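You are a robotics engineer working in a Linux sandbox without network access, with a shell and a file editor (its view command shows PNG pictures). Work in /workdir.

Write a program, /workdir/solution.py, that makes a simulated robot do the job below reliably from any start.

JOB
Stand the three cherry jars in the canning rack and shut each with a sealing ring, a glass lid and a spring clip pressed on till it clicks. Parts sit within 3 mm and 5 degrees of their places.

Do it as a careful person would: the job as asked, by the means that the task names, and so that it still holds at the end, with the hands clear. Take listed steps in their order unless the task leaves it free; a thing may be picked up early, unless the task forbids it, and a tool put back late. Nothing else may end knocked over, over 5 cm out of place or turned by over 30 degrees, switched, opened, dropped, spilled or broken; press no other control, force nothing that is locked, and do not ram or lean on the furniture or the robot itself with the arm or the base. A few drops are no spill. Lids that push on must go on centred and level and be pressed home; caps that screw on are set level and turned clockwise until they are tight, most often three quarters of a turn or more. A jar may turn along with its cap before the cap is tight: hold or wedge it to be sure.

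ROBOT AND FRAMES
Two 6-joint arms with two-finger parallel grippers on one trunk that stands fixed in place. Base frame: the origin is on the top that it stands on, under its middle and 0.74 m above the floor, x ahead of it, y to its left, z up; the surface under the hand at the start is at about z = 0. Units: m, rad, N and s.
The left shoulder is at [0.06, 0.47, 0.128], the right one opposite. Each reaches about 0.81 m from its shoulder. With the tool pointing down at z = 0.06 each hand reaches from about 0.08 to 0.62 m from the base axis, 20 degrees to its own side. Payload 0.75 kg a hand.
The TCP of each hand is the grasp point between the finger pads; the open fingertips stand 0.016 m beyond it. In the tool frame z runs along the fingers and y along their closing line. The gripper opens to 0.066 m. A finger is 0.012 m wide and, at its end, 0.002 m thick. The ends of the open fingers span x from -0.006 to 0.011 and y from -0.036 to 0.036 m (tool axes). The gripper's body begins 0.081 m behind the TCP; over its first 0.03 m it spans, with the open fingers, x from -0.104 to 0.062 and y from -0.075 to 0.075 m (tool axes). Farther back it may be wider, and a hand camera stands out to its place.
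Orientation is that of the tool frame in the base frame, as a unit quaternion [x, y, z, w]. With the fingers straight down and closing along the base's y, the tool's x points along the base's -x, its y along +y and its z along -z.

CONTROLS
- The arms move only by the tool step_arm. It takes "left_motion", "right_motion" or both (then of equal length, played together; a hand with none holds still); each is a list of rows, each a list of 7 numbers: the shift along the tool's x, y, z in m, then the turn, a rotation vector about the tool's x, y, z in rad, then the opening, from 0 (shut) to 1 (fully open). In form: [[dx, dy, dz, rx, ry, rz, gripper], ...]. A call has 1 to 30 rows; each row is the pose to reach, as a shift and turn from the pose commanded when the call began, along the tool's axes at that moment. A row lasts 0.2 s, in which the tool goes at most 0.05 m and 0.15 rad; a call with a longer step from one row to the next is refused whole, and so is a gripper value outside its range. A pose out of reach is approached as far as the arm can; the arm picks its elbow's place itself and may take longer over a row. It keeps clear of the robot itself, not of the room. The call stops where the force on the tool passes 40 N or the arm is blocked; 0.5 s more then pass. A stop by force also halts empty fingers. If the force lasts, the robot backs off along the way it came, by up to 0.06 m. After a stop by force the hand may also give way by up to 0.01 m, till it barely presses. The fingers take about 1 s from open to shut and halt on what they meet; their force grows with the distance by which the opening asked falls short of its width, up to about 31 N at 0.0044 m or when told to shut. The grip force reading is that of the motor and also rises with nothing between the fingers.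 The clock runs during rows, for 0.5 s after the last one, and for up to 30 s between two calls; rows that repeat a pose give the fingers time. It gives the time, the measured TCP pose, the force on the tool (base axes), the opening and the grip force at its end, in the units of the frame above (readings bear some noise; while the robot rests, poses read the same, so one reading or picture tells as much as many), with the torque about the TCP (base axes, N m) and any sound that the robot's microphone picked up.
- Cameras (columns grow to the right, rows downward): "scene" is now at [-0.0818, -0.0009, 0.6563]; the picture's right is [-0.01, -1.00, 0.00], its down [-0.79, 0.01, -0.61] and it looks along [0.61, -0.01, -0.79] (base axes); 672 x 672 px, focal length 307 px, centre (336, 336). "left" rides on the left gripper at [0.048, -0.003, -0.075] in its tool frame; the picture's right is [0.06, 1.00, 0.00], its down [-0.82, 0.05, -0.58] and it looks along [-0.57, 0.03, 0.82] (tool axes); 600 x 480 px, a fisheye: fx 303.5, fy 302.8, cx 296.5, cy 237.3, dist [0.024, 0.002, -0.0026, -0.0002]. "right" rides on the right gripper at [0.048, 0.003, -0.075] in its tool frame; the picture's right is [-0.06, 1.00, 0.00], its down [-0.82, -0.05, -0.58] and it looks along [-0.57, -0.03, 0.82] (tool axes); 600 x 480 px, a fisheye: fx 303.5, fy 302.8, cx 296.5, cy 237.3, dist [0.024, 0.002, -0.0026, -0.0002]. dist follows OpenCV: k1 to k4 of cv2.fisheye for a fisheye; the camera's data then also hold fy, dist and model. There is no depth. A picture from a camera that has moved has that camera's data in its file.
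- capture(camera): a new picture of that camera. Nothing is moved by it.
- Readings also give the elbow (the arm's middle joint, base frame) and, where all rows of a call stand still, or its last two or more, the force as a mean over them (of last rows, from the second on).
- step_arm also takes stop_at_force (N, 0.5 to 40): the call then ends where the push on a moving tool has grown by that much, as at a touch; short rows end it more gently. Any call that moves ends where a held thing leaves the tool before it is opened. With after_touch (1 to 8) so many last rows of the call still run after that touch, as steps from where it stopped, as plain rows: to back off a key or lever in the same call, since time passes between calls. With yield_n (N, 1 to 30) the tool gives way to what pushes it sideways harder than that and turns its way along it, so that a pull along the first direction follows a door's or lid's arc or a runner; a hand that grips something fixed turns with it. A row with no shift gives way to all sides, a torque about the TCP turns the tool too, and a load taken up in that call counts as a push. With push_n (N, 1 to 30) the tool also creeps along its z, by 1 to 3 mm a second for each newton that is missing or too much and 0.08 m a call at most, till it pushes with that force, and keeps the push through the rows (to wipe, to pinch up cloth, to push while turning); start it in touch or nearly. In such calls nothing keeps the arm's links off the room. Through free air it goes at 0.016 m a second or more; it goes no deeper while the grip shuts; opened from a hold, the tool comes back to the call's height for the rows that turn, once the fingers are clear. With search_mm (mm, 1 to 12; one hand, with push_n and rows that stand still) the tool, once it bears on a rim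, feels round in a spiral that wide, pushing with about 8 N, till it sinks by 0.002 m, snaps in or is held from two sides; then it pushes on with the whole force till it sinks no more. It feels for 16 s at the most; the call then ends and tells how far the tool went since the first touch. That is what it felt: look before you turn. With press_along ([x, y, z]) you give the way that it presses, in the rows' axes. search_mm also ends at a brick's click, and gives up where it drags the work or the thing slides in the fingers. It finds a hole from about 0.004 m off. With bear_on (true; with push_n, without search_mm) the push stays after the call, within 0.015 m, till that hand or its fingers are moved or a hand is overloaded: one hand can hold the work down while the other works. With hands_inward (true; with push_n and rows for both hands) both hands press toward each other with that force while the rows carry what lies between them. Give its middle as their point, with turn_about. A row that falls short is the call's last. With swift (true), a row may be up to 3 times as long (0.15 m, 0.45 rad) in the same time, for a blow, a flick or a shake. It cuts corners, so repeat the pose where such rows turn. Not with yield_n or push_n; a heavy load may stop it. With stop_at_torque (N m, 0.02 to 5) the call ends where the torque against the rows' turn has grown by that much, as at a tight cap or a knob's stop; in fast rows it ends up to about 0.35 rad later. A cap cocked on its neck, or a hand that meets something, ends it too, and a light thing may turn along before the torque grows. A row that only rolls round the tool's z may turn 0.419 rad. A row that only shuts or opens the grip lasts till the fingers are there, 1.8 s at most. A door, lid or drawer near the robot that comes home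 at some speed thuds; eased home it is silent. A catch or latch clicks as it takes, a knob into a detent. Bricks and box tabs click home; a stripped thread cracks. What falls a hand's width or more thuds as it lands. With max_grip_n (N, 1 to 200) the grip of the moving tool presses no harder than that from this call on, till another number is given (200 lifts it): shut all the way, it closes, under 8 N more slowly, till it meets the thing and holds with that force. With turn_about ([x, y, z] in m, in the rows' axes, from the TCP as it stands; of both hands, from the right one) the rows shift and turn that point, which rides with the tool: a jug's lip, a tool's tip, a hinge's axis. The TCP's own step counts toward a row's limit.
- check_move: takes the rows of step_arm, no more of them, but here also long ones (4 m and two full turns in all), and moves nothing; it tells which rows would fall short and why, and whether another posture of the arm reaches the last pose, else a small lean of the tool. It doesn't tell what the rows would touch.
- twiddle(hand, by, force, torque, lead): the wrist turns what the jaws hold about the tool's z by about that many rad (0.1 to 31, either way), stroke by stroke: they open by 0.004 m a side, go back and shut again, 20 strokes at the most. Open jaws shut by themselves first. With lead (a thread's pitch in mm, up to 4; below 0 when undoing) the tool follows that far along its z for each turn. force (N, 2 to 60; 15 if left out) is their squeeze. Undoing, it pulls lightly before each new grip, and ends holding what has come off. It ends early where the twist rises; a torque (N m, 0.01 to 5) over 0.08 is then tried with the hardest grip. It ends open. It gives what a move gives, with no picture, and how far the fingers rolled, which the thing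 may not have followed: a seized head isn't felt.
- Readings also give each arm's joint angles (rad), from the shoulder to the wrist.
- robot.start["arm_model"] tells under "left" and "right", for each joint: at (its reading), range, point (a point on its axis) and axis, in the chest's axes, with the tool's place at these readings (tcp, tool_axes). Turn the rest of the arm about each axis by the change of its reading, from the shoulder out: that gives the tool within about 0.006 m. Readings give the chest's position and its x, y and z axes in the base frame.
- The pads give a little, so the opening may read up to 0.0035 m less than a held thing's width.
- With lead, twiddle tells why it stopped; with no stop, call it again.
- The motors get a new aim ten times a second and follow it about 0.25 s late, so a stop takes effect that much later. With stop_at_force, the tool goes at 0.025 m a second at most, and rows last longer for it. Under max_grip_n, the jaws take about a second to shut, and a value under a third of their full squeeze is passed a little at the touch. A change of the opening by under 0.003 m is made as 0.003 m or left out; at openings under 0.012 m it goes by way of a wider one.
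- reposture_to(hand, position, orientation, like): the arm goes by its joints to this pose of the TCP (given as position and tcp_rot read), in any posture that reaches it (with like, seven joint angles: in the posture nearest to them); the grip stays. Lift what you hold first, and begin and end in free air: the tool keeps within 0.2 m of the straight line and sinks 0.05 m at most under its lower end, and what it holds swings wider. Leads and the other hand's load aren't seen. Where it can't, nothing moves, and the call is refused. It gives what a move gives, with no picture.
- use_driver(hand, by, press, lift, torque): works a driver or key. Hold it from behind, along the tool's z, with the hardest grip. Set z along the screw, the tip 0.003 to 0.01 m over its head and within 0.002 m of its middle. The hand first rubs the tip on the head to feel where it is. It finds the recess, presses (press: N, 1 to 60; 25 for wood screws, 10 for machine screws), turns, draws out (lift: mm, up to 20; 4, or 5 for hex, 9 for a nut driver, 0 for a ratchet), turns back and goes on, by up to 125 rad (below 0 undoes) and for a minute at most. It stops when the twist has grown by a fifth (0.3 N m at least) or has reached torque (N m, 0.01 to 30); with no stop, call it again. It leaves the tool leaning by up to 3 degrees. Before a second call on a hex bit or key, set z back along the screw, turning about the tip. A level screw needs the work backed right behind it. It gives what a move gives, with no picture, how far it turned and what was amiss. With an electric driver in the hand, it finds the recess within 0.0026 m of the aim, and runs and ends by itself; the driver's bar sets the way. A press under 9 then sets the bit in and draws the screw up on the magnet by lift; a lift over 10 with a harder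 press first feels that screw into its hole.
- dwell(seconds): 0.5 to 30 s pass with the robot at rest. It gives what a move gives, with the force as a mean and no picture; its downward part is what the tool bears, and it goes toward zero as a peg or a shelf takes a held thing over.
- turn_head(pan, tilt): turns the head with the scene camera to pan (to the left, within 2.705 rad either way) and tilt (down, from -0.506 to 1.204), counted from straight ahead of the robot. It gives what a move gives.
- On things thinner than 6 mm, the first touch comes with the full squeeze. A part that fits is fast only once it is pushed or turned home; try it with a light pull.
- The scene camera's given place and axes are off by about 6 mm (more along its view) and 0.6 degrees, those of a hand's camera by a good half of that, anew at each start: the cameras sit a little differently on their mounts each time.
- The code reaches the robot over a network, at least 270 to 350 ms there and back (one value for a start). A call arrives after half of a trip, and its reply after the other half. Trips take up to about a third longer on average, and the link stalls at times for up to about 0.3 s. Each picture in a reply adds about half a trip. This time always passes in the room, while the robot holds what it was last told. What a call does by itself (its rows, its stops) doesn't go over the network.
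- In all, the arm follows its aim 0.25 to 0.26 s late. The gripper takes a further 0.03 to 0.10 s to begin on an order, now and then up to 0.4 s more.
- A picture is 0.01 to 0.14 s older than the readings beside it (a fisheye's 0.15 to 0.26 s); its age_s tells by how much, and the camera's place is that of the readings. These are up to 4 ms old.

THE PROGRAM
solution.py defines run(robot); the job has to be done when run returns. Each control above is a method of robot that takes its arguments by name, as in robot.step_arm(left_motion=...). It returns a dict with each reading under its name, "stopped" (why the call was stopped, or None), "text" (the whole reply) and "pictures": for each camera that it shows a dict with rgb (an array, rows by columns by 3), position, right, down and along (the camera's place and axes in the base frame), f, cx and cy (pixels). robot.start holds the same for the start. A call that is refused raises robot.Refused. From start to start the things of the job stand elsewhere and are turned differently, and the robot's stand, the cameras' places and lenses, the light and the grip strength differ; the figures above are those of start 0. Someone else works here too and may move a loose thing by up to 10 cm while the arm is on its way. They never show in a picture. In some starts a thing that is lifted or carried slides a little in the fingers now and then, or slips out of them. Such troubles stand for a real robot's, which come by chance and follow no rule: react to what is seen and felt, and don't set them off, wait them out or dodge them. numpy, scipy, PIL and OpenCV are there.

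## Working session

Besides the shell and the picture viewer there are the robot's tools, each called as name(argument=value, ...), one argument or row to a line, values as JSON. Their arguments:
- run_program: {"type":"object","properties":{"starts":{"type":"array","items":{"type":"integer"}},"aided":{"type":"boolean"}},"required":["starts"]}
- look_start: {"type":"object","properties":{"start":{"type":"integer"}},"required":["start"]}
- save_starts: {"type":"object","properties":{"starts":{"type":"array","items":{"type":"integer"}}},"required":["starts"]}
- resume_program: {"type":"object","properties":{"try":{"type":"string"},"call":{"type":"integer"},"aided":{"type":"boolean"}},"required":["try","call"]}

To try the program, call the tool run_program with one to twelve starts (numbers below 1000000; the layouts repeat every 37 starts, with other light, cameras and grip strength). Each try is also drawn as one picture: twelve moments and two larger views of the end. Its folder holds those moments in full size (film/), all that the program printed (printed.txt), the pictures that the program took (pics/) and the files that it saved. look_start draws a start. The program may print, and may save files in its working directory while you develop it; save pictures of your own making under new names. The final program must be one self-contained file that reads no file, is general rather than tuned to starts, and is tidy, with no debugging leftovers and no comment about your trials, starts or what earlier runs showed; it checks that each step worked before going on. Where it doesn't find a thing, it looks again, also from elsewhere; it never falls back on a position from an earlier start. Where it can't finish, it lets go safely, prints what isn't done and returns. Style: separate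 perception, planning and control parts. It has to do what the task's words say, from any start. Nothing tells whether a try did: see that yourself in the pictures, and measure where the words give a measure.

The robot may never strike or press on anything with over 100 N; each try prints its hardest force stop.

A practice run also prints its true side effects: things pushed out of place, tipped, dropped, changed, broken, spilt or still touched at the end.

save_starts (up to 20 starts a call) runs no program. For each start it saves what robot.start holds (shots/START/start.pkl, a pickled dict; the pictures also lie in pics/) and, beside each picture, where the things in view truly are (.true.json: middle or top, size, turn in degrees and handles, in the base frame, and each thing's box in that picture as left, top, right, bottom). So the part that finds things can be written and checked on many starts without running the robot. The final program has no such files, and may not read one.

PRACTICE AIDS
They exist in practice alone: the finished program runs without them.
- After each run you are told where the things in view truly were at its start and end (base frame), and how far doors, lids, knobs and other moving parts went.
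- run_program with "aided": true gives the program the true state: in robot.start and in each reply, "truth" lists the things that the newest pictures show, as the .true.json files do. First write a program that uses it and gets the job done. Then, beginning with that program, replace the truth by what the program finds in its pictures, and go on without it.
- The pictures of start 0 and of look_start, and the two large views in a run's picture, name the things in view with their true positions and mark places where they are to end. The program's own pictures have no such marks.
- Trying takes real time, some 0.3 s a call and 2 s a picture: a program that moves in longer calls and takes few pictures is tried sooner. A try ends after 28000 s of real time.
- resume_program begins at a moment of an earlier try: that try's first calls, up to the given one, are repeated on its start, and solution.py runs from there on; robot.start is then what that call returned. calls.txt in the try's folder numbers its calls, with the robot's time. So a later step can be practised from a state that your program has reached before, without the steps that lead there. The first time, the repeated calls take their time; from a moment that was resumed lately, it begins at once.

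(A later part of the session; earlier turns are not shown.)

```bash
cd /workdir && wc -l dev/src/*.py dev/*.py
```

```text
   316 dev/src/10_geometry.py
    48 dev/src/20_parts.py
   129 dev/src/30_calibration.py
   268 dev/src/40_finding.py
   237 dev/src/50_planning.py
   116 dev/src/55_handling.py
   181 dev/src/60_control.py
    15 dev/a.py
    12 dev/an1.py
     7 dev/an10.py
    40 dev/an11.py
    16 dev/an2.py
    30 dev/an3.py
    39 dev/an4.py
    39 dev/an5.py
    36 dev/an6.py
    39 dev/an7.py
    21 dev/an8.py
    14 dev/an9.py
    30 dev/base0.py
     6 dev/build.py
    97 dev/core0.py
     9 dev/crop.py
     4 dev/crops.py
   100 dev/e.py
    84 dev/exp_common.py
    12 dev/fake.py
    43 dev/harness.py
    26 dev/kin0.py
    42 dev/lib.py
    11 dev/list.py
    13 dev/mont.py
    33 dev/p0.py
    12 dev/p1.py
    13 dev/p2.py
    16 dev/p3.py
    17 dev/p4.py
  1295 dev/sol.py
    14 dev/x1.py
    32 dev/x10.py
    16 dev/x11.py
    49 dev/x2.py
    24 dev/x3.py
    14 dev/x4.py
    13 dev/x5.py
    22 dev/x6.py
    13 dev/x7.py
    29 dev/x8.py
    19 dev/x9.py
  3711 total
```

```bash
cd /workdir && cat dev/src/00* dev/src/10_geometry.py dev/src/20_parts.py
```

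```text
"""Stand three cherry jars in the canning rack and shut each with ring, lid and clip.

Parts of the program: geometry, perception, planning, control and the job itself.
Units are metres, radians and newtons; poses are 4 x 4 matrices in the base frame.
"""
import itertools
from dataclasses import dataclass

import cv2
import numpy as np
from scipy import ndimage
from scipy.optimize import least_squares
from scipy.spatial import cKDTree
from scipy.spatial.transform import Rotation

# =====================================================================================
# Geometry
# =====================================================================================

X, Y, Z = np.eye(3)
SIDES = ("left", "right")
rad = np.radians
inv = np.linalg.inv
norm = np.linalg.norm


class Trouble(Exception):
    """A step that did not work out."""


def turn(axis, angle):
    """Rotation matrices about the x (0), y (1) or z (2) axis."""
    angle = np.asarray(angle, float)
    i, j = (axis + 1) % 3, (axis + 2) % 3
    matrix = np.zeros(angle.shape + (3, 3))
    matrix[..., axis, axis] = 1.0
    matrix[..., i, i] = matrix[..., j, j] = np.cos(angle)
    matrix[..., j, i] = np.sin(angle)
    matrix[..., i, j] = -matrix[..., j, i]
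    return matrix


def from_rotvec(vector):
    return cv2.Rodrigues(np.array(vector, float))[0]


def to_rotvec(matrix):
    return Rotation.from_matrix(matrix[..., :3, :3]).as_rotvec()


def pose(position=(0.0, 0.0, 0.0), rotation=np.eye(3)):
    position = np.asarray(position, float)
    result = np.zeros(position.shape[:-1] + (4, 4))
    result[..., :3, :3], result[..., :3, 3], result[..., 3, 3] = rotation, position, 1.0
    return result


def small_pose(six):
    """The pose for a shift (first three numbers) and a rotation vector (last three)."""
    return pose(six[:3], from_rotvec(six[3:]))


def flat_pose(x, y, z, yaw):
    return pose((x, y, z), turn(2, yaw))


def shifted(frame, shift):
    return pose(frame[:3, 3] + shift, frame[:3, :3])


def blend(first, second, share):
    rotation = from_rotvec(share * to_rotvec(first[:3, :3].T @ second[:3, :3]))
    return pose(first[:3, 3] + share * (second[:3, 3] - first[:3, 3]), first[:3, :3] @ rotation)


def apply(frame, points):
    return np.asarray(points, float) @ frame[:3, :3].T + frame[:3, 3]


def unit(vector):
    return vector / (norm(vector, axis=-1, keepdims=True) + 1e-12)


def wrap(angle, period=2 * np.pi):
    return (angle + period / 2) % period - period / 2


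def bearing(vector):
    return np.arctan2(vector[1], vector[0])


def heading(angle):
    return np.stack([np.cos(angle), np.sin(angle), np.zeros_like(angle)], -1)


def spokes(count):
    """Level unit vectors all the way round."""
    return heading(np.arange(count) * 2 * np.pi / count)


def angle_between(first, second):
    return np.arccos(np.clip(unit(first) @ unit(second), -1.0, 1.0))


def tool_axes(azimuth, lean=0.0):
    """Fingers down with the camera looking towards azimuth, the tips then leant that way."""
    return turn(2, azimuth) @ turn(1, np.pi - lean)


class Kinematics:
    """The nominal arm: waist, shoulder, elbow and a three-joint wrist."""

    UPPER_ARM = np.array([0.0595, 0.0, 0.3])
    FOREARM = 0.3
    HAND = 0.1997
    JOINTS = [0, 1, 3, 4, 5, 6]
    MASSES = ((1, 0.8), (2, 0.3), (3, 0.45), (5, 0.75))

    def __init__(self, start, side):
        model = start["arm_model"][side]
        self.shoulder = np.round(np.add(start["chest position"], model["point"][1]), 3)
        mirrored = np.sign(model["axis"][0][2])
        self.sign = np.array([mirrored, 1, 1, mirrored, 1, mirrored])
        self.low, self.high = np.array(model["range"])[self.JOINTS].T

    def chain(self, q):
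        """Elbow, wrist centre and tool pose for one or many sets of joint angles."""
        q = np.asarray(q, float)
        waist = turn(2, q[..., 0])
        elbow = self.shoulder + waist @ turn(1, q[..., 1]) @ self.UPPER_ARM
        forearm = waist @ turn(1, q[..., 1] + q[..., 2])
        wrist = elbow + self.FOREARM * forearm[..., 2]
        hand = forearm @ turn(2, q[..., 3]) @ turn(1, q[..., 4]) @ turn(2, q[..., 5])
        return elbow, wrist, pose(wrist + self.HAND * hand[..., 2], hand)

    def forward(self, q):
        return self.chain(q)[2]

    def inverse(self, tool):
        """Both elbow-up solutions for a tool pose, or none where it is out of reach."""
        wrist = tool[:3, 3] - self.HAND * tool[:3, 2] - self.shoulder
        reach, upper = np.hypot(*wrist[:2]), norm(self.UPPER_ARM)
        cosine = (wrist @ wrist - upper ** 2 - self.FOREARM ** 2) / (2 * upper * self.FOREARM)
        if abs(cosine) > 1:
            return []
        bend, kink = np.arccos(cosine), np.arctan2(self.UPPER_ARM[0], self.UPPER_ARM[2])
        shoulder = np.arctan2(reach, wrist[2]) - kink - np.arctan2(
            self.FOREARM * np.sin(bend), upper + self.FOREARM * cosine)
        arm = [bearing(wrist), shoulder, bend + kink]
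        rest = (turn(2, arm[0]) @ turn(1, arm[1] + arm[2])).T @ tool[:3, :3]
        pitch = np.arccos(np.clip(rest[2, 2], -1, 1))
        return [np.array(arm + [np.arctan2(s * rest[1, 2], s * rest[0, 2]), s * pitch,
                                np.arctan2(s * rest[2, 1], -s * rest[2, 0])]) for s in (1, -1)]

    def axes(self, q):
        """A point on each joint's axis, and the axes."""
        elbow, wrist, tool = self.chain(q)
        waist = turn(2, q[0])
        forearm = waist @ turn(1, q[1] + q[2]) @ turn(2, q[3])
        return (np.array([self.shoulder, self.shoulder, elbow, elbow, wrist, wrist]),
                np.array([Z, waist[:, 1], waist[:, 1], forearm[:, 2], forearm[:, 1], tool[:3, 2]]))

    def levers(self, q, point):
        """How each joint moves a point of the hand (6 x 3)."""
        origins, axes = self.axes(q)
        return np.cross(axes, point - origins)

    def gravity(self, q, payload=0.0):
        """The torque that the arm's weight and a payload put on each joint."""
        elbow, wrist, tool = self.chain(q)
        origins, axes = self.axes(q)
        centres = ((self.shoulder + elbow) / 2, elbow + 0.35 * (wrist - elbow),
                   elbow + 0.75 * (wrist - elbow), tool[:3, 3] - 0.12 * tool[:3, 2], tool[:3, 3])
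        torque = np.zeros(6)
        for (last, mass), centre in zip(self.MASSES + ((5, payload),), centres):
            torque[:last + 1] -= 9.81 * mass * np.cross(axes, centre - origins)[:last + 1, 2]
        return torque


class ArmModel:
    """The true arm: the nominal one with errors in joint zeros, footing and camera mount."""

    SPREAD = np.array([0.02, 0.012, 0.012, 0.04, 0.03, 0.03]
                      + [0.004] * 3 + [0.01] * 3 + [0.0025] * 3 + [0.005] * 3)

    def __init__(self, start, side):
        self.nominal = Kinematics(start, side)
        read = pose(start[side + "_position"],
                    Rotation.from_quat(start[side + "_tcp_rot"]).as_matrix())
        self.given_mount = inv(read) @ given_camera(start["pictures"][side])
        self.set_errors(np.zeros(len(self.SPREAD)))

    def set_errors(self, errors):
        self.errors = np.array(errors)
        foot = pose(self.nominal.shoulder)
        self.footing = foot @ small_pose(errors[6:12]) @ inv(foot)
        self.mount = self.given_mount @ small_pose(errors[12:])

    def tool(self, q):
        return self.footing @ self.nominal.forward(q + self.errors[:6])

    def camera(self, q):
        return self.tool(q) @ self.mount

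    def solutions(self, tool):
        return [q - self.errors[:6] for q in self.nominal.inverse(inv(self.footing) @ tool)]

    def solve(self, tool, near):
        """The joint angles for a tool pose that continue from near."""
        options = [near + wrap(q - near) for q in self.solutions(tool)]
        if not options:
            raise Trouble("a pose is out of reach")
        return min(options, key=lambda q: np.abs(q - near).sum())


def given_camera(picture):
    axes = np.array([picture["right"], picture["down"], picture["along"]]).T
    return pose(picture["position"], Rotation.from_matrix(axes).as_matrix())


class View:
    """A picture with its lens and the pose of its camera."""

    def __init__(self, picture, camera):
        self.rgb = np.asarray(picture["rgb"], np.float32)
        self.camera = camera
        self.centre = np.array([picture["cx"], picture["cy"]], float)
        self.focal = np.array([picture["f"], picture.get("fy", picture["f"])], float)
        self.fisheye = picture.get("dist")
        self.clear = np.ones(self.rgb.shape[:2], np.float32)
        self.fields = {}

    @property
    def eye(self):
        return self.camera[:3, 3]

    def hide(self, points):
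        """Leave out the part of the picture that a body with these corners covers."""
        hull = cv2.convexHull(np.rint(self.project(points)).astype(np.int32))
        cv2.fillConvexPoly(self.clear, hull, 0.0)
        cv2.polylines(self.clear, [hull], True, 0.0, 5)

    def _stretch(self, angle):
        k, square = self.fisheye, angle * angle
        return 1 + square * (k[0] + square * (k[1] + square * (k[2] + square * k[3])))

    def project(self, points, camera=None):
        camera = self.camera if camera is None else camera
        local = (np.asarray(points, float) - camera[:3, 3]) @ camera[:3, :3]
        if self.fisheye is None:
            scale = 1 / np.maximum(local[..., 2], 1e-6)
        else:
            off_axis = np.hypot(local[..., 0], local[..., 1]) + 1e-12
            angle = np.arctan2(off_axis, local[..., 2])
            scale = angle * self._stretch(np.minimum(angle, 1.5)) / off_axis
        return self.centre + self.focal * local[..., :2] * scale[..., None]

    def rays(self, pixels):
        plane = (np.asarray(pixels, float) - self.centre) / self.focal
        radius = norm(plane, axis=-1, keepdims=True) + 1e-12
        if self.fisheye is None:
            angle = np.arctan(radius)
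        else:
            angle = radius
            for _ in range(6):
                angle = radius / self._stretch(angle)
        local = np.concatenate([plane * np.sin(angle) / radius, np.cos(angle)], -1)
        return local @ self.camera[:3, :3].T

    def on_level(self, pixels, height):
        rays = self.rays(pixels)
        return self.eye + rays * ((height - self.eye[2]) / np.minimum(rays[..., 2:], -1e-3))


def sample(image, pixels, outside=0.0):
    """Values of an image at sub-pixel places (an array of at least 1 x 1 x 2)."""
    pixels = np.asarray(pixels, np.float32)
    flat = pixels.reshape(-1, pixels.shape[-2], 2)
    values = cv2.remap(image, flat, None, cv2.INTER_LINEAR, borderValue=(outside,) * 4)
    return values.reshape(pixels.shape[:-1] + image.shape[2:])


class Plan:
    """A level raster over the table; columns run along x and rows along y."""

    def __init__(self, low, high, step):
        self.low, self.step = np.array(low[:2], float), step
        x, y = (np.arange(a, b, step) for a, b in zip(low[:2], high[:2]))
        self.xy = np.stack(np.meshgrid(x, y), -1)

    @classmethod
    def around(cls, centre, half, step):
        return cls(np.subtract(centre[:2], half), np.add(centre[:2], half), step)

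    def points(self, height):
        return np.dstack([self.xy, np.full(self.xy.shape[:2], height)])

    def draw(self, view, image, height):
        """An image of a view as it looks from straight above on the level at this height."""
        return sample(image, view.project(self.points(height)))

    def blur(self, image, size):
        return cv2.GaussianBlur(image, (0, 0), size / self.step)

    def peaks(self, score, apart, least):
        """Places (x, y, score) of the local maxima, best first, to a fraction of a cell."""
        size = 2 * int(apart / self.step) + 1
        top = (score >= cv2.dilate(score, np.ones((size, size), np.uint8))) & (score > least)
        top[[0, -1]] = top[:, [0, -1]] = False
        row, column = np.nonzero(top)
        here, shifts = score[row, column], []
        for down, across in ((0, 1), (1, 0)):
            before, after = score[row - down, column - across], score[row + down, column + across]
            shifts.append(0.5 * (before - after) / np.minimum(before - 2 * here + after, -1e-9))
        found = np.c_[self.xy[row, column] + self.step * np.transpose(shifts), here]
        return found[np.argsort(-here)]


# Sizes of the things.  Jar, ring and lid have their origin in the middle of the underside,
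# the ring with its tab along x.  The clip spans x, with its origin under its shoulders.

RACK_RADIUS = 0.115
PLATE_TOP = 0.01
CUP_TOP, CUP_RADIUS = 0.03, 0.032
CUPS = 0.062 * heading(rad([90, 210, 330])) + PLATE_TOP * Z
HANDLES = rad([30, 150, 270])
HANDLE_OUT, HANDLE_HALF, HANDLE_TOP = 0.105, 0.028, 0.045
HOLES = np.concatenate([0.113 * share * spokes(6 * (k + 1)) + PLATE_TOP * Z
                        for k, share in enumerate((0.16, 0.36, 0.56, 0.74, 0.9))])
BOARD_TOP, PEG_SEAT = 0.008, 0.02
RING_BOARD, CLIP_BOARD = (0.135, 0.105), (0.135, 0.04)
BLOCK_HALF, BLOCK_TOP, BLOCK_PITCH = (0.025, 0.013), 0.038, 0.09
POT_RADIUS, POT_HEIGHT, POT_HANDLES = 0.122, 0.17, 0.157
LEAFLET_HALF, LEAFLET_DEPTH, LEAFLET_HEIGHT = 0.21, 0.193, 0.265

JAR_RADIUS, JAR_SHOULDER, JAR_FLANGE, JAR_HEIGHT = 0.028, 0.0634, 0.082, 0.085
RING_INNER, RING_OUTER, RING_HEIGHT = 0.0232, 0.0285, 0.003
TAB_END, TAB_HALF = 0.0375, 0.005
LID_RADIUS, LID_PLUG, LID_HEIGHT = 0.028, 0.009, 0.019
CLIP_HALF = 0.007
CLIP_SIDE = np.array([[0.008, 0.0134], [0.012, 0.0006], [0.0294, 0.0006], [0.0294, -0.0196],
                      [0.0286, -0.0211], [0.0333, -0.0264]])
CLIP_LINE = np.insert(np.r_[CLIP_SIDE[::-1] * (-1, 1), CLIP_SIDE], 1, 0.0, axis=1)

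# How high above the jar's foot each part sits in the end.
SEATS = {"jar": 0.0, "ring": JAR_FLANGE, "lid": JAR_HEIGHT - LID_PLUG,
         "clip": JAR_HEIGHT - LID_PLUG + LID_HEIGHT}


@dataclass(eq=False)
class Thing:
    kind: str
    frame: np.ndarray
    score: float = 0.0

    @property
    def position(self):
        return self.frame[:3, 3]

    @property
    def up(self):
        """That axis of the thing which points most nearly upwards."""
        axis = self.frame[:3, np.abs(self.frame[2, :3]).argmax()]
        return axis * np.sign(axis[2])cat: 'dev/src/00*': No such file or directory
```

```bash
cd /workdir && cat dev/src/30_calibration.py dev/src/40_finding.py
```

```text
# =====================================================================================
# Perception
# =====================================================================================

def brightness(view):
    return np.log(view.rgb.mean(2) + 8)


def find_holes(view, centre):
    """Pixels of the round dark holes on the rack's plate around centre."""
    plan = Plan.around(centre, 0.16, 0.0007)
    grey = plan.draw(view, brightness(view), PLATE_TOP)
    smooth = plan.blur(grey, 0.0012)
    around = np.min([np.roll(smooth, tuple(np.rint(step[:2] * 0.0053 / plan.step).astype(int)), (0, 1))
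                     for step in spokes(12)], 0)
    spots = plan.peaks(plan.blur(grey, 0.003) - plan.blur(grey, 0.001), 0.002, 0.02)
    cells = np.rint((spots[:, :2] - plan.low) / plan.step).astype(int)
    spots = spots[(around - smooth)[cells[:, 1], cells[:, 0]] > 0.12]
    return view.project(np.c_[spots[:, :2], np.full(len(spots), PLATE_TOP)])


def align_holes(seen, rack, reach, swing, zoom):
    """Move points seen on the plate so that most of them lie on the rack's holes."""
    plan = Plan.around((0, 0), 0.26, 0.001)
    gaps = cKDTree(HOLES[:, :2]).query(plan.xy, distance_upper_bound=0.008)[0]
    reward = np.exp(-(gaps / 0.0025) ** 2)
    local = apply(inv(rack), seen)
    shifts = Plan.around((0, 0), reach, 0.002).xy.reshape(-1, 1, 2)
    best, moved = -1.0, None
    for angle, scale in itertools.product(np.arange(-swing, swing + 0.01, 0.025),
                                          np.arange(1 - zoom, 1.01 + zoom, 0.03)):
        trials = scale * (local @ turn(2, angle))[:, :2] + shifts
        cells = np.clip(np.rint((trials - plan.low) / plan.step).astype(int), 0, len(reward) - 1)
        scores = reward[cells[..., 1], cells[..., 0]].sum(1)
        if scores.max() > best:
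            best, moved = scores.max(), trials[scores.argmax()]
    return moved


def match_holes(view, rack, reach, swing=0.0, zoom=0.0):
    """Which holes a view shows, their pixels and the camera pose that they imply; or None."""
    pixels = find_holes(view, rack[:3, 3])
    if len(pixels) < 12:
        return None
    holes, tree = apply(rack, HOLES), cKDTree(HOLES[:, :2])
    local = align_holes(view.on_level(pixels, PLATE_TOP), rack, reach, swing, zoom)
    trial = View.__new__(View)
    vars(trial).update(vars(view))
    for gate in (0.004, 0.003, 0.002, 0.001):
        gaps, index = tree.query(local)
        good = gaps < gate
        if good.sum() < 12:
            return None
        fit = least_squares(
            lambda step: (view.project(holes[index[good]], trial.camera @ small_pose(step))
                          - pixels[good]).ravel(), np.zeros(6), loss="soft_l1", f_scale=0.4)
        trial.camera = trial.camera @ small_pose(fit.x)
        local = apply(inv(rack), trial.on_level(pixels, PLATE_TOP))[:, :2]
    if good.sum() < 0.55 * len(pixels) or fit.fun.std() > 0.5:
        return None
    return index[good], pixels[good], trial.camera


def slopes(function, at, steps):
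    """A function's value and its derivatives by finite differences."""
    value = function(at)
    return value, np.transpose([(function(at + step) - value) / step.sum() for step in np.diag(steps)])


class Calibration:
    """Fits both arms' errors and the rack's place to the holes that the hand cameras saw."""

    PIXEL_NOISE = 0.25
    HOLES_PER_VIEW = 12

    def __init__(self, models, rack):
        self.models = models
        self.place = np.array([rack[0, 3], rack[1, 3], bearing(rack[:, 0])])
        self.first_place = self.place.copy()
        self.sightings = []
        size = len(ArmModel.SPREAD)
        self.columns = {side: np.r_[k * size:(k + 1) * size, 2 * size:2 * size + 3]
                        for k, side in enumerate(SIDES)}
        self.spread = np.r_[ArmModel.SPREAD, ArmModel.SPREAD, 0.01, 0.01, 0.1]
        self.information = np.diag(self.spread ** -2)

    @property
    def rack(self):
        return flat_pose(*self.place[:2], 0.0, self.place[2])

    def _linearise(self, side, q, view, index):
        """Where holes should show, how that depends on the unknowns, and the view's weight."""
        model, errors = self.models[side], self.models[side].errors

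        def pixels(unknowns):
            model.set_errors(unknowns[:-3])
            rack = flat_pose(*unknowns[-3:-1], 0.0, unknowns[-1])
            return view.project(apply(rack, HOLES[index]), model.camera(q)).ravel()

        value, slope = slopes(pixels, np.r_[errors, self.place], np.full(len(errors) + 3, 1e-5))
        model.set_errors(errors)
        full = np.zeros((len(value), len(self.spread)))
        full[:, self.columns[side]] = slope
        return value, full, self.HOLES_PER_VIEW / len(index) / self.PIXEL_NOISE ** 2

    def add(self, side, q, view, index, pixels):
        """Take in one view and refit; returns the worst view's misfit in pixels."""
        self.sightings.append((side, q, view, index, pixels))
        for _ in range(3):
            offsets = np.concatenate([self.models[s].errors for s in SIDES]
                                     + [self.place - self.first_place])
            self.information, pull, misfits = np.diag(self.spread ** -2), offsets / self.spread ** 2, []
            for *sighting, seen in self.sightings:
                value, slope, weight = self._linearise(*sighting)
                self.information = self.information + weight * slope.T @ slope
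                pull = pull + weight * slope.T @ (value - seen.ravel())
                misfits.append(np.sqrt(np.mean((value - seen.ravel()) ** 2)))
            offsets = offsets - np.linalg.solve(self.information, pull)
            for s in SIDES:
                self.models[s].set_errors(offsets[self.columns[s][:-3]])
            self.place = self.first_place + offsets[-3:]
        return max(misfits)

    def gain(self, side, q, view):
        """How much a view from these joint angles would tell."""
        _, slope, weight = self._linearise(side, q, view, np.arange(0, len(HOLES), 5))
        return np.linalg.slogdet(self.information + weight * slope.T @ slope)[1]


# Things are found by their colours and by the directions of their edges.

def tints(rgb):
    """Red against green, blue against green, and green, all as logarithms."""
    red, green, blue = np.moveaxis(np.log(rgb + 8), -1, 0)
    return red - green, blue - green, green


def ramp(value, none, full):
    return np.clip((value - none) / (full - none), 0, 1)


def colour(red=(-9, 9), blue=(-9, 9), green=(0, 9)):
    """A test of how well colours lie within these ranges of tint."""
    def test(rgb):
        return np.prod([ramp(tint, low - soft, low + soft) * ramp(tint, high + soft, high - soft)
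                        for tint, (low, high), soft in zip(tints(rgb), (red, blue, green), (0.04, 0.04, 0.2))], 0)
    return test


def levelled(cosine, sine):
    """A field of doubled angles whose length is near one on clear lines and near zero elsewhere."""
    strength = np.hypot(cosine, sine)
    floor = 8 * np.median(strength[strength > 0]) + 1e-9 if strength.any() else 1.0
    return np.dstack([cosine, sine]) / (cv2.dilate(strength, np.ones((3, 3), np.uint8)) + floor)[..., None]


def edges(rgb):
    smooth = np.atleast_3d(cv2.GaussianBlur(rgb, (0, 0), 0.8))
    dy, dx = np.gradient(smooth, axis=(0, 1))
    return levelled((dx * dx - dy * dy).sum(2), 2 * (dx * dy).sum(2))


def orange_edges(rgb):
    return edges(rgb[..., 0] - rgb[..., 1])


def bright_lines(rgb):
    dy, dx = np.gradient(cv2.GaussianBlur(np.sqrt(rgb @ np.float32([0.2, 0.1, 0.7])), (0, 0), 0.8))
    (dxy, dxx), dyy = np.gradient(dx), np.gradient(dy, axis=0)
    cosine, sine = (dyy - dxx) / 2, -dxy
    bend = np.hypot(cosine, sine)
    crest = np.maximum(bend - (dxx + dyy) / 2 - 0.3 * np.hypot(dx, dy), 0) ** 2 / (bend + 1e-9)
    return levelled(cosine * crest, sine * crest)


def agreement(field, across):
    """How well a field says that there is a line square to these unit vectors."""
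    x, y = across[..., 0], across[..., 1]
    return field[..., 0] * (x * x - y * y) + field[..., 1] * 2 * x * y


def circle(radius, height, facing=0, centre=(0.0, 0.0, 0.0), count=36):
    """Marks on an edge, each a point, a direction and the side from which alone it shows."""
    out = spokes(count)
    return np.stack([centre + radius * out + height * Z, np.cross(Z, out), facing * out], 1)


def polyline(corners, spacing, facing=(0.0, 0.0, 0.0)):
    marks = []
    for start, end in zip(np.array(corners), np.array(corners[1:])):
        count = max(1, round(norm(end - start) / spacing))
        marks += [(start + (k + 0.5) / count * (end - start), unit(end - start), facing) for k in range(count)]
    return np.array(marks)


def rectangle(half, height, spacing, centre=(0.0, 0.0, 0.0)):
    signs = [(1, 1, 1), (-1, 1, 1), (-1, -1, 1), (1, -1, 1), (1, 1, 1)]
    return polyline(np.multiply(signs, (*half, height)) + centre, spacing)


def rounds(height, *radii):
    return np.concatenate([circle(radius, height, count=18)[:, 0] for radius in radii])


def frames(half, height, *margins):
    return np.concatenate([rectangle(np.add(half, margin), height, 0.02)[:, 0] for margin in margins])


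@dataclass
class Look:
    """What a thing looks like, how it usually rests, and how far it may be from resting so."""
    lines: callable
    marks: np.ndarray
    paint: callable = None
    inside: np.ndarray = None
    outside: np.ndarray = None
    rest: np.ndarray = None
    yaws: np.ndarray = (0.0,)
    rise: float = 0.0
    tilt: float = 0.0
    least: float = 0.2


def board_look(half, more_marks):
    return Look(edges, np.concatenate([rectangle(half, BOARD_TOP, 0.012)] + more_marks),
                colour(red=(0.1, 0.6), blue=(-9, -0.12)),
                frames(half, BOARD_TOP, -0.01, -0.03), frames(half, BOARD_TOP, 0.012, 0.025),
                pose(), rad(np.arange(0, 180, 5)))


RED = colour(red=(0.42, 9), blue=(-0.24, 9))
ORANGE = colour(red=(0.55, 9), blue=(-9, -0.22))
TAB = [(RING_OUTER, TAB_HALF, 0.002), (TAB_END, TAB_HALF, 0.002),
       (TAB_END, -TAB_HALF, 0.002), (RING_OUTER, -TAB_HALF, 0.002)]
LEAFLET_FACE = np.array([(0, 1, 0), (0, -1, 0), (1, -1, 1), (1, 1, 1), (0, 1, 0)]) * (
    LEAFLET_DEPTH, LEAFLET_HALF, LEAFLET_HEIGHT)
LOOKS = {
    "rack": Look(edges, np.concatenate([circle(RACK_RADIUS, PLATE_TOP, -1, count=60)]
                                       + [circle(0.031, CUP_TOP - PLATE_TOP, 0, cup) for cup in CUPS]),
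                 colour(red=(-0.07, 0.13), blue=(-0.14, 0.06), green=(4.0, 9)),
                 rounds(PLATE_TOP, 0.03, 0.09, 0.105), rounds(PLATE_TOP, 0.13, 0.14),
                 pose(), rad(np.arange(0, 120, 5))),
    "ring board": board_look(RING_BOARD, []),
    "clip board": board_look(CLIP_BOARD, [rectangle(BLOCK_HALF, BLOCK_TOP, 0.012, k * BLOCK_PITCH * X)
                                          for k in (-1, 0, 1)]),
    "pot": Look(edges, np.r_[circle(POT_RADIUS, POT_HEIGHT, count=72), circle(POT_RADIUS, 0.003, 1, count=72)],
                colour(red=(-9, -0.06), blue=(0.02, 9)), rounds(0.0, 0.06, 0.11), None, pose()),
    "leaflet": Look(edges, polyline(LEAFLET_FACE, 0.015), colour(red=(-0.04, 0.15), green=(4.6, 9)),
                    polyline(LEAFLET_FACE[:2] + (0.015, 0, 0.02), 0.015)[:, 0],
                    polyline(LEAFLET_FACE[[3, 0, 1, 2]] * (0.6, 1.25, 0) - 0.02 * X, 0.015)[:, 0], pose(), rad(np.arange(-45, 46, 3))),
    "jar": Look(edges, np.r_[circle(0.0204, 0.0845), circle(0.0264, 0.0665), circle(0.0275, 0.082)],
                RED, np.r_[rounds(0.066, 0.014), rounds(0.04, 0.012), rounds(0.015, 0.012)], rounds(0.066, 0.04), pose()),
    "ring": Look(orange_edges, np.r_[circle(RING_OUTER, 0.0, 1), circle(RING_OUTER, RING_HEIGHT, -1),
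                                     circle(RING_INNER, RING_HEIGHT, 1), circle(RING_INNER, 0.001, -1),
                                     polyline(TAB, 0.0015)],
                 ORANGE, np.r_[rounds(0.002, 0.026), [(0.034, y, 0.002) for y in (-0.002, 0, 0, 0.002)]],
                 rounds(0.002, 0.017), pose(0.012 * Z), rad(np.arange(0, 360, 20)), 0.012, 0.12),
    "lid": Look(edges, np.r_[circle(0.0277, 0.0175), circle(0.022, 0.0185), circle(0.0278, 0.0085, 1)],
                colour(red=(-9, 0.1), green=(3.7, 9)), rounds(0.018, 0.025), None,
                pose(0.004 * Z), (0.0,), 0.006, 0.25),
    "clip": Look(bright_lines, np.concatenate([polyline(CLIP_LINE + side * CLIP_HALF * Y, 0.0025, side * Y)
                                               for side in (-1, 1)]),
                 rest=pose(0.012 * Z, turn(0, np.pi / 2)), yaws=rad(np.arange(0, 360, 10)), rise=0.006, tilt=0.25),
}


def field_of(view, lines):
    if lines not in view.fields:
        view.fields[lines] = lines(view.rgb) * view.clear[..., None]
    return view.fields[lines]


def scan(look, rest, view, plan, count):
    """The places on a plan that most resemble a thing at rest, as (score, frame)."""
    marks = np.c_[apply(rest, look.marks[:, 0]), look.marks[:, 1] @ rest[:3, :3].T]
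    marks = marks[(look.marks[:, 2] @ rest[2, :3] > -0.5) & (np.abs(marks[:, 5]) < 0.1)]
    patches = [(apply(rest, points), sign * 0.5 / len(points))
               for points, sign in ((look.inside, 1), (look.outside, -1)) if points is not None]
    points = np.concatenate([marks[:, :3]] + [patch for patch, _ in patches])
    shares = np.concatenate([np.zeros(len(marks))] + [np.full(len(patch), share) for patch, share in patches])
    tiers = ndimage.label(np.bincount(np.rint(points[:, 2] / 0.004).astype(int)))[0][
        np.rint(points[:, 2] / 0.004).astype(int)]
    size = int(np.hypot(*points[:, :2].T).max() / plan.step) + 2
    scores = np.zeros((len(look.yaws),) + plan.xy.shape[:2], np.float32)
    for tier in np.unique(tiers):
        chosen = tiers == tier
        pixels = view.project(plan.points(points[chosen, 2].mean()))
        rgb, clear = sample(view.rgb, pixels), sample(view.clear, pixels)
        layers = np.dstack([look.lines(rgb), look.paint(rgb) if look.paint else clear]).astype(np.float32)
        layers = cv2.GaussianBlur(layers * cv2.erode(clear, None)[..., None], (0, 0), 1.0)
        for score, yaw in zip(scores, look.yaws):
            doubled = 2 * (bearing(marks[:, 3:].T) + yaw + np.pi / 2)
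            weights = np.c_[np.pad(1.5 * heading(doubled)[:, :2] / len(marks), ((0, len(points) - len(marks)), (0, 0))), shares]
            cells = np.rint(points @ turn(2, yaw).T / plan.step).astype(int)[chosen] + size
            kernel = np.zeros((2 * size + 1, 2 * size + 1, 3), np.float32)
            np.add.at(kernel, (cells[:, 1], cells[:, 0]), weights[chosen])
            for k in np.flatnonzero(kernel.any((0, 1))):
                score += cv2.filter2D(layers[..., k], -1, kernel[..., k], borderType=cv2.BORDER_CONSTANT)
    found = []
    for x, y, score in plan.peaks(scores.max(0), 0.012, 0.05)[:count]:
        column, row = np.rint((np.array([x, y]) - plan.low) / plan.step).astype(int)
        found.append((score, flat_pose(x, y, 0.0, look.yaws[scores[:, row, column].argmax()]) @ rest))
    return found


def shown_marks(look, frame, view):
    """Marks that face a view: points, pixels, unit vectors across them, and pixels per metre of shift."""
    points = apply(frame, look.marks[:, 0])
    along, facing = (look.marks[:, k] @ frame[:3, :3].T for k in (1, 2))
    shown = (facing * (view.eye - points)).sum(1) >= 0
    points, along = points[shown], along[shown]
    pixels = view.project(points + 1e-4 * np.r_[[0 * X], np.eye(3)][:, None])
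    flow = (pixels[1:] - pixels[0]) / 1e-4
    across = unit(np.einsum("knp,nk->np", flow, along)[:, ::-1] * (1, -1))
    return points, pixels[0], across, np.einsum("knp,np->nk", flow, across)


def fit(look, seed, views, spread, reach, pivot=None):
    """Draw a thing's marks onto the lines that the views show within reach of them.

    It may shift along and turn about the axes of pivot, by about the six numbers of spread.
    """
    pivot = pose(apply(seed, look.marks[:, 0].mean(0))) if pivot is None else pivot
    state, frame = np.zeros(6), seed
    for width in np.geomspace(reach, 0.0003, 12):
        stiffness, pull = np.eye(6), -state
        for view in views:
            points, pixels, across, gains = shown_marks(look, frame, view)
            sigma = max(0.9, width * np.median(norm(gains, axis=1)))
            offsets = np.linspace(-2.2, 2.2, 2 * int(3 * sigma) + 3) * sigma
            field = sample(field_of(view, look.lines), pixels[:, None] + offsets[:, None] * across[:, None])
            votes = np.maximum(agreement(field, across[:, None]), 0) ** 3 * np.exp(-(offsets / sigma) ** 2 / 2)
            total = votes.sum(1) + 1e-9
            trust = total / (total + 0.15) * 30 / len(look.marks) / sigma ** 2
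            slope = np.c_[gains @ pivot[:3, :3], np.cross(points - pivot[:3, 3], gains) @ pivot[:3, :3]] * spread
            stiffness = stiffness + (slope.T * trust) @ slope
            pull = pull + (slope.T * trust) @ (1.3 * votes @ offsets / total)
        state = state + np.linalg.solve(stiffness, pull)
        frame = pivot @ small_pose(state * spread) @ inv(pivot) @ seed
    return frame


def likeness(look, frame, view):
    """How well a view shows a thing at this place, and what share of it the view takes in."""
    _, pixels, across, _ = shown_marks(look, frame, view)
    seen = sample(view.clear, pixels[None]).sum()
    field = sample(field_of(view, look.lines), pixels[:, None] + np.array([[-0.5], [0.5]]) * across[:, None])
    score = agreement(field, across[:, None]).max(1).sum() / (seen + 5)
    if look.paint:
        inside = view.project(apply(frame, look.inside))[None]
        clear = sample(view.clear, inside)
        score *= ramp((look.paint(sample(view.rgb, inside)) * clear).sum() / (clear.sum() + 0.1), 0.04, 0.3)
    return score, seen / len(pixels)


def rating(look, frame, views):
    scores, shares = np.transpose([likeness(look, frame, view) for view in views])
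    return float(scores @ shares / (shares.sum() + 0.05))


def best_views(views, point, count):
    """The views that show a point best."""
    def price(view):
        patch = view.project(point + 0.02 * spokes(8))[None]
        return norm(view.eye - point) ** 2 / (view.eye[2] - point[2]) / (sample(view.clear, patch).mean() + 1e-3)
    return [view for view in sorted(views, key=price)[:count] if 0 < price(view) < 2.5]


def place(kind, seed, views, shift, tries=1, look=None):
    """The thing that fits the views best within about shift of seed."""
    look = look or LOOKS[kind]
    spread = np.array([shift, shift, look.rise, look.tilt, look.tilt, 0.15 if len(look.yaws) > 1 else 0.0])
    centre = pose(apply(seed, look.marks[:, 0].mean(0)))
    draws = np.random.default_rng(0).normal(size=(tries, 6)) * spread * (np.arange(tries) > 0)[:, None]
    options = [fit(look, centre @ small_pose(draw) @ inv(centre) @ seed, views, spread, 0.002 + shift / 4)
               for draw in draws]
    return max((Thing(kind, frame, rating(look, frame, views)) for frame in options), key=lambda thing: thing.score)


def find(kind, views, plans, count, apart=0.03):
    """Things of a kind that show in the views, each view being searched over its plan; best first."""
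    look, seeds, found = LOOKS[kind], [], []
    rests = [shifted(look.rest, rise * Z) for rise in {-look.rise * 0.7, look.rise * 0.7}]
    hints = sorted((hint for view, plan in zip(views, plans) for rest in rests
                    for hint in scan(look, rest, view, plan, count + 2)), key=lambda hint: -hint[0])
    for _, seed in hints:
        if len(seeds) < 4 * count + 2 and all(norm((seed - other)[:2, 3]) > 0.008 for other in seeds):
            seeds.append(seed)
            good = best_views(views, seed[:3, 3], 3)
            found += [place(kind, seed, good, 0.003, 5 if look.tilt else 2)] if good else []
    things = []
    for thing in sorted(found, key=lambda thing: -thing.score):
        if all(norm(thing.position - other.position) > apart for other in things):
            things.append(thing)
    return things
```

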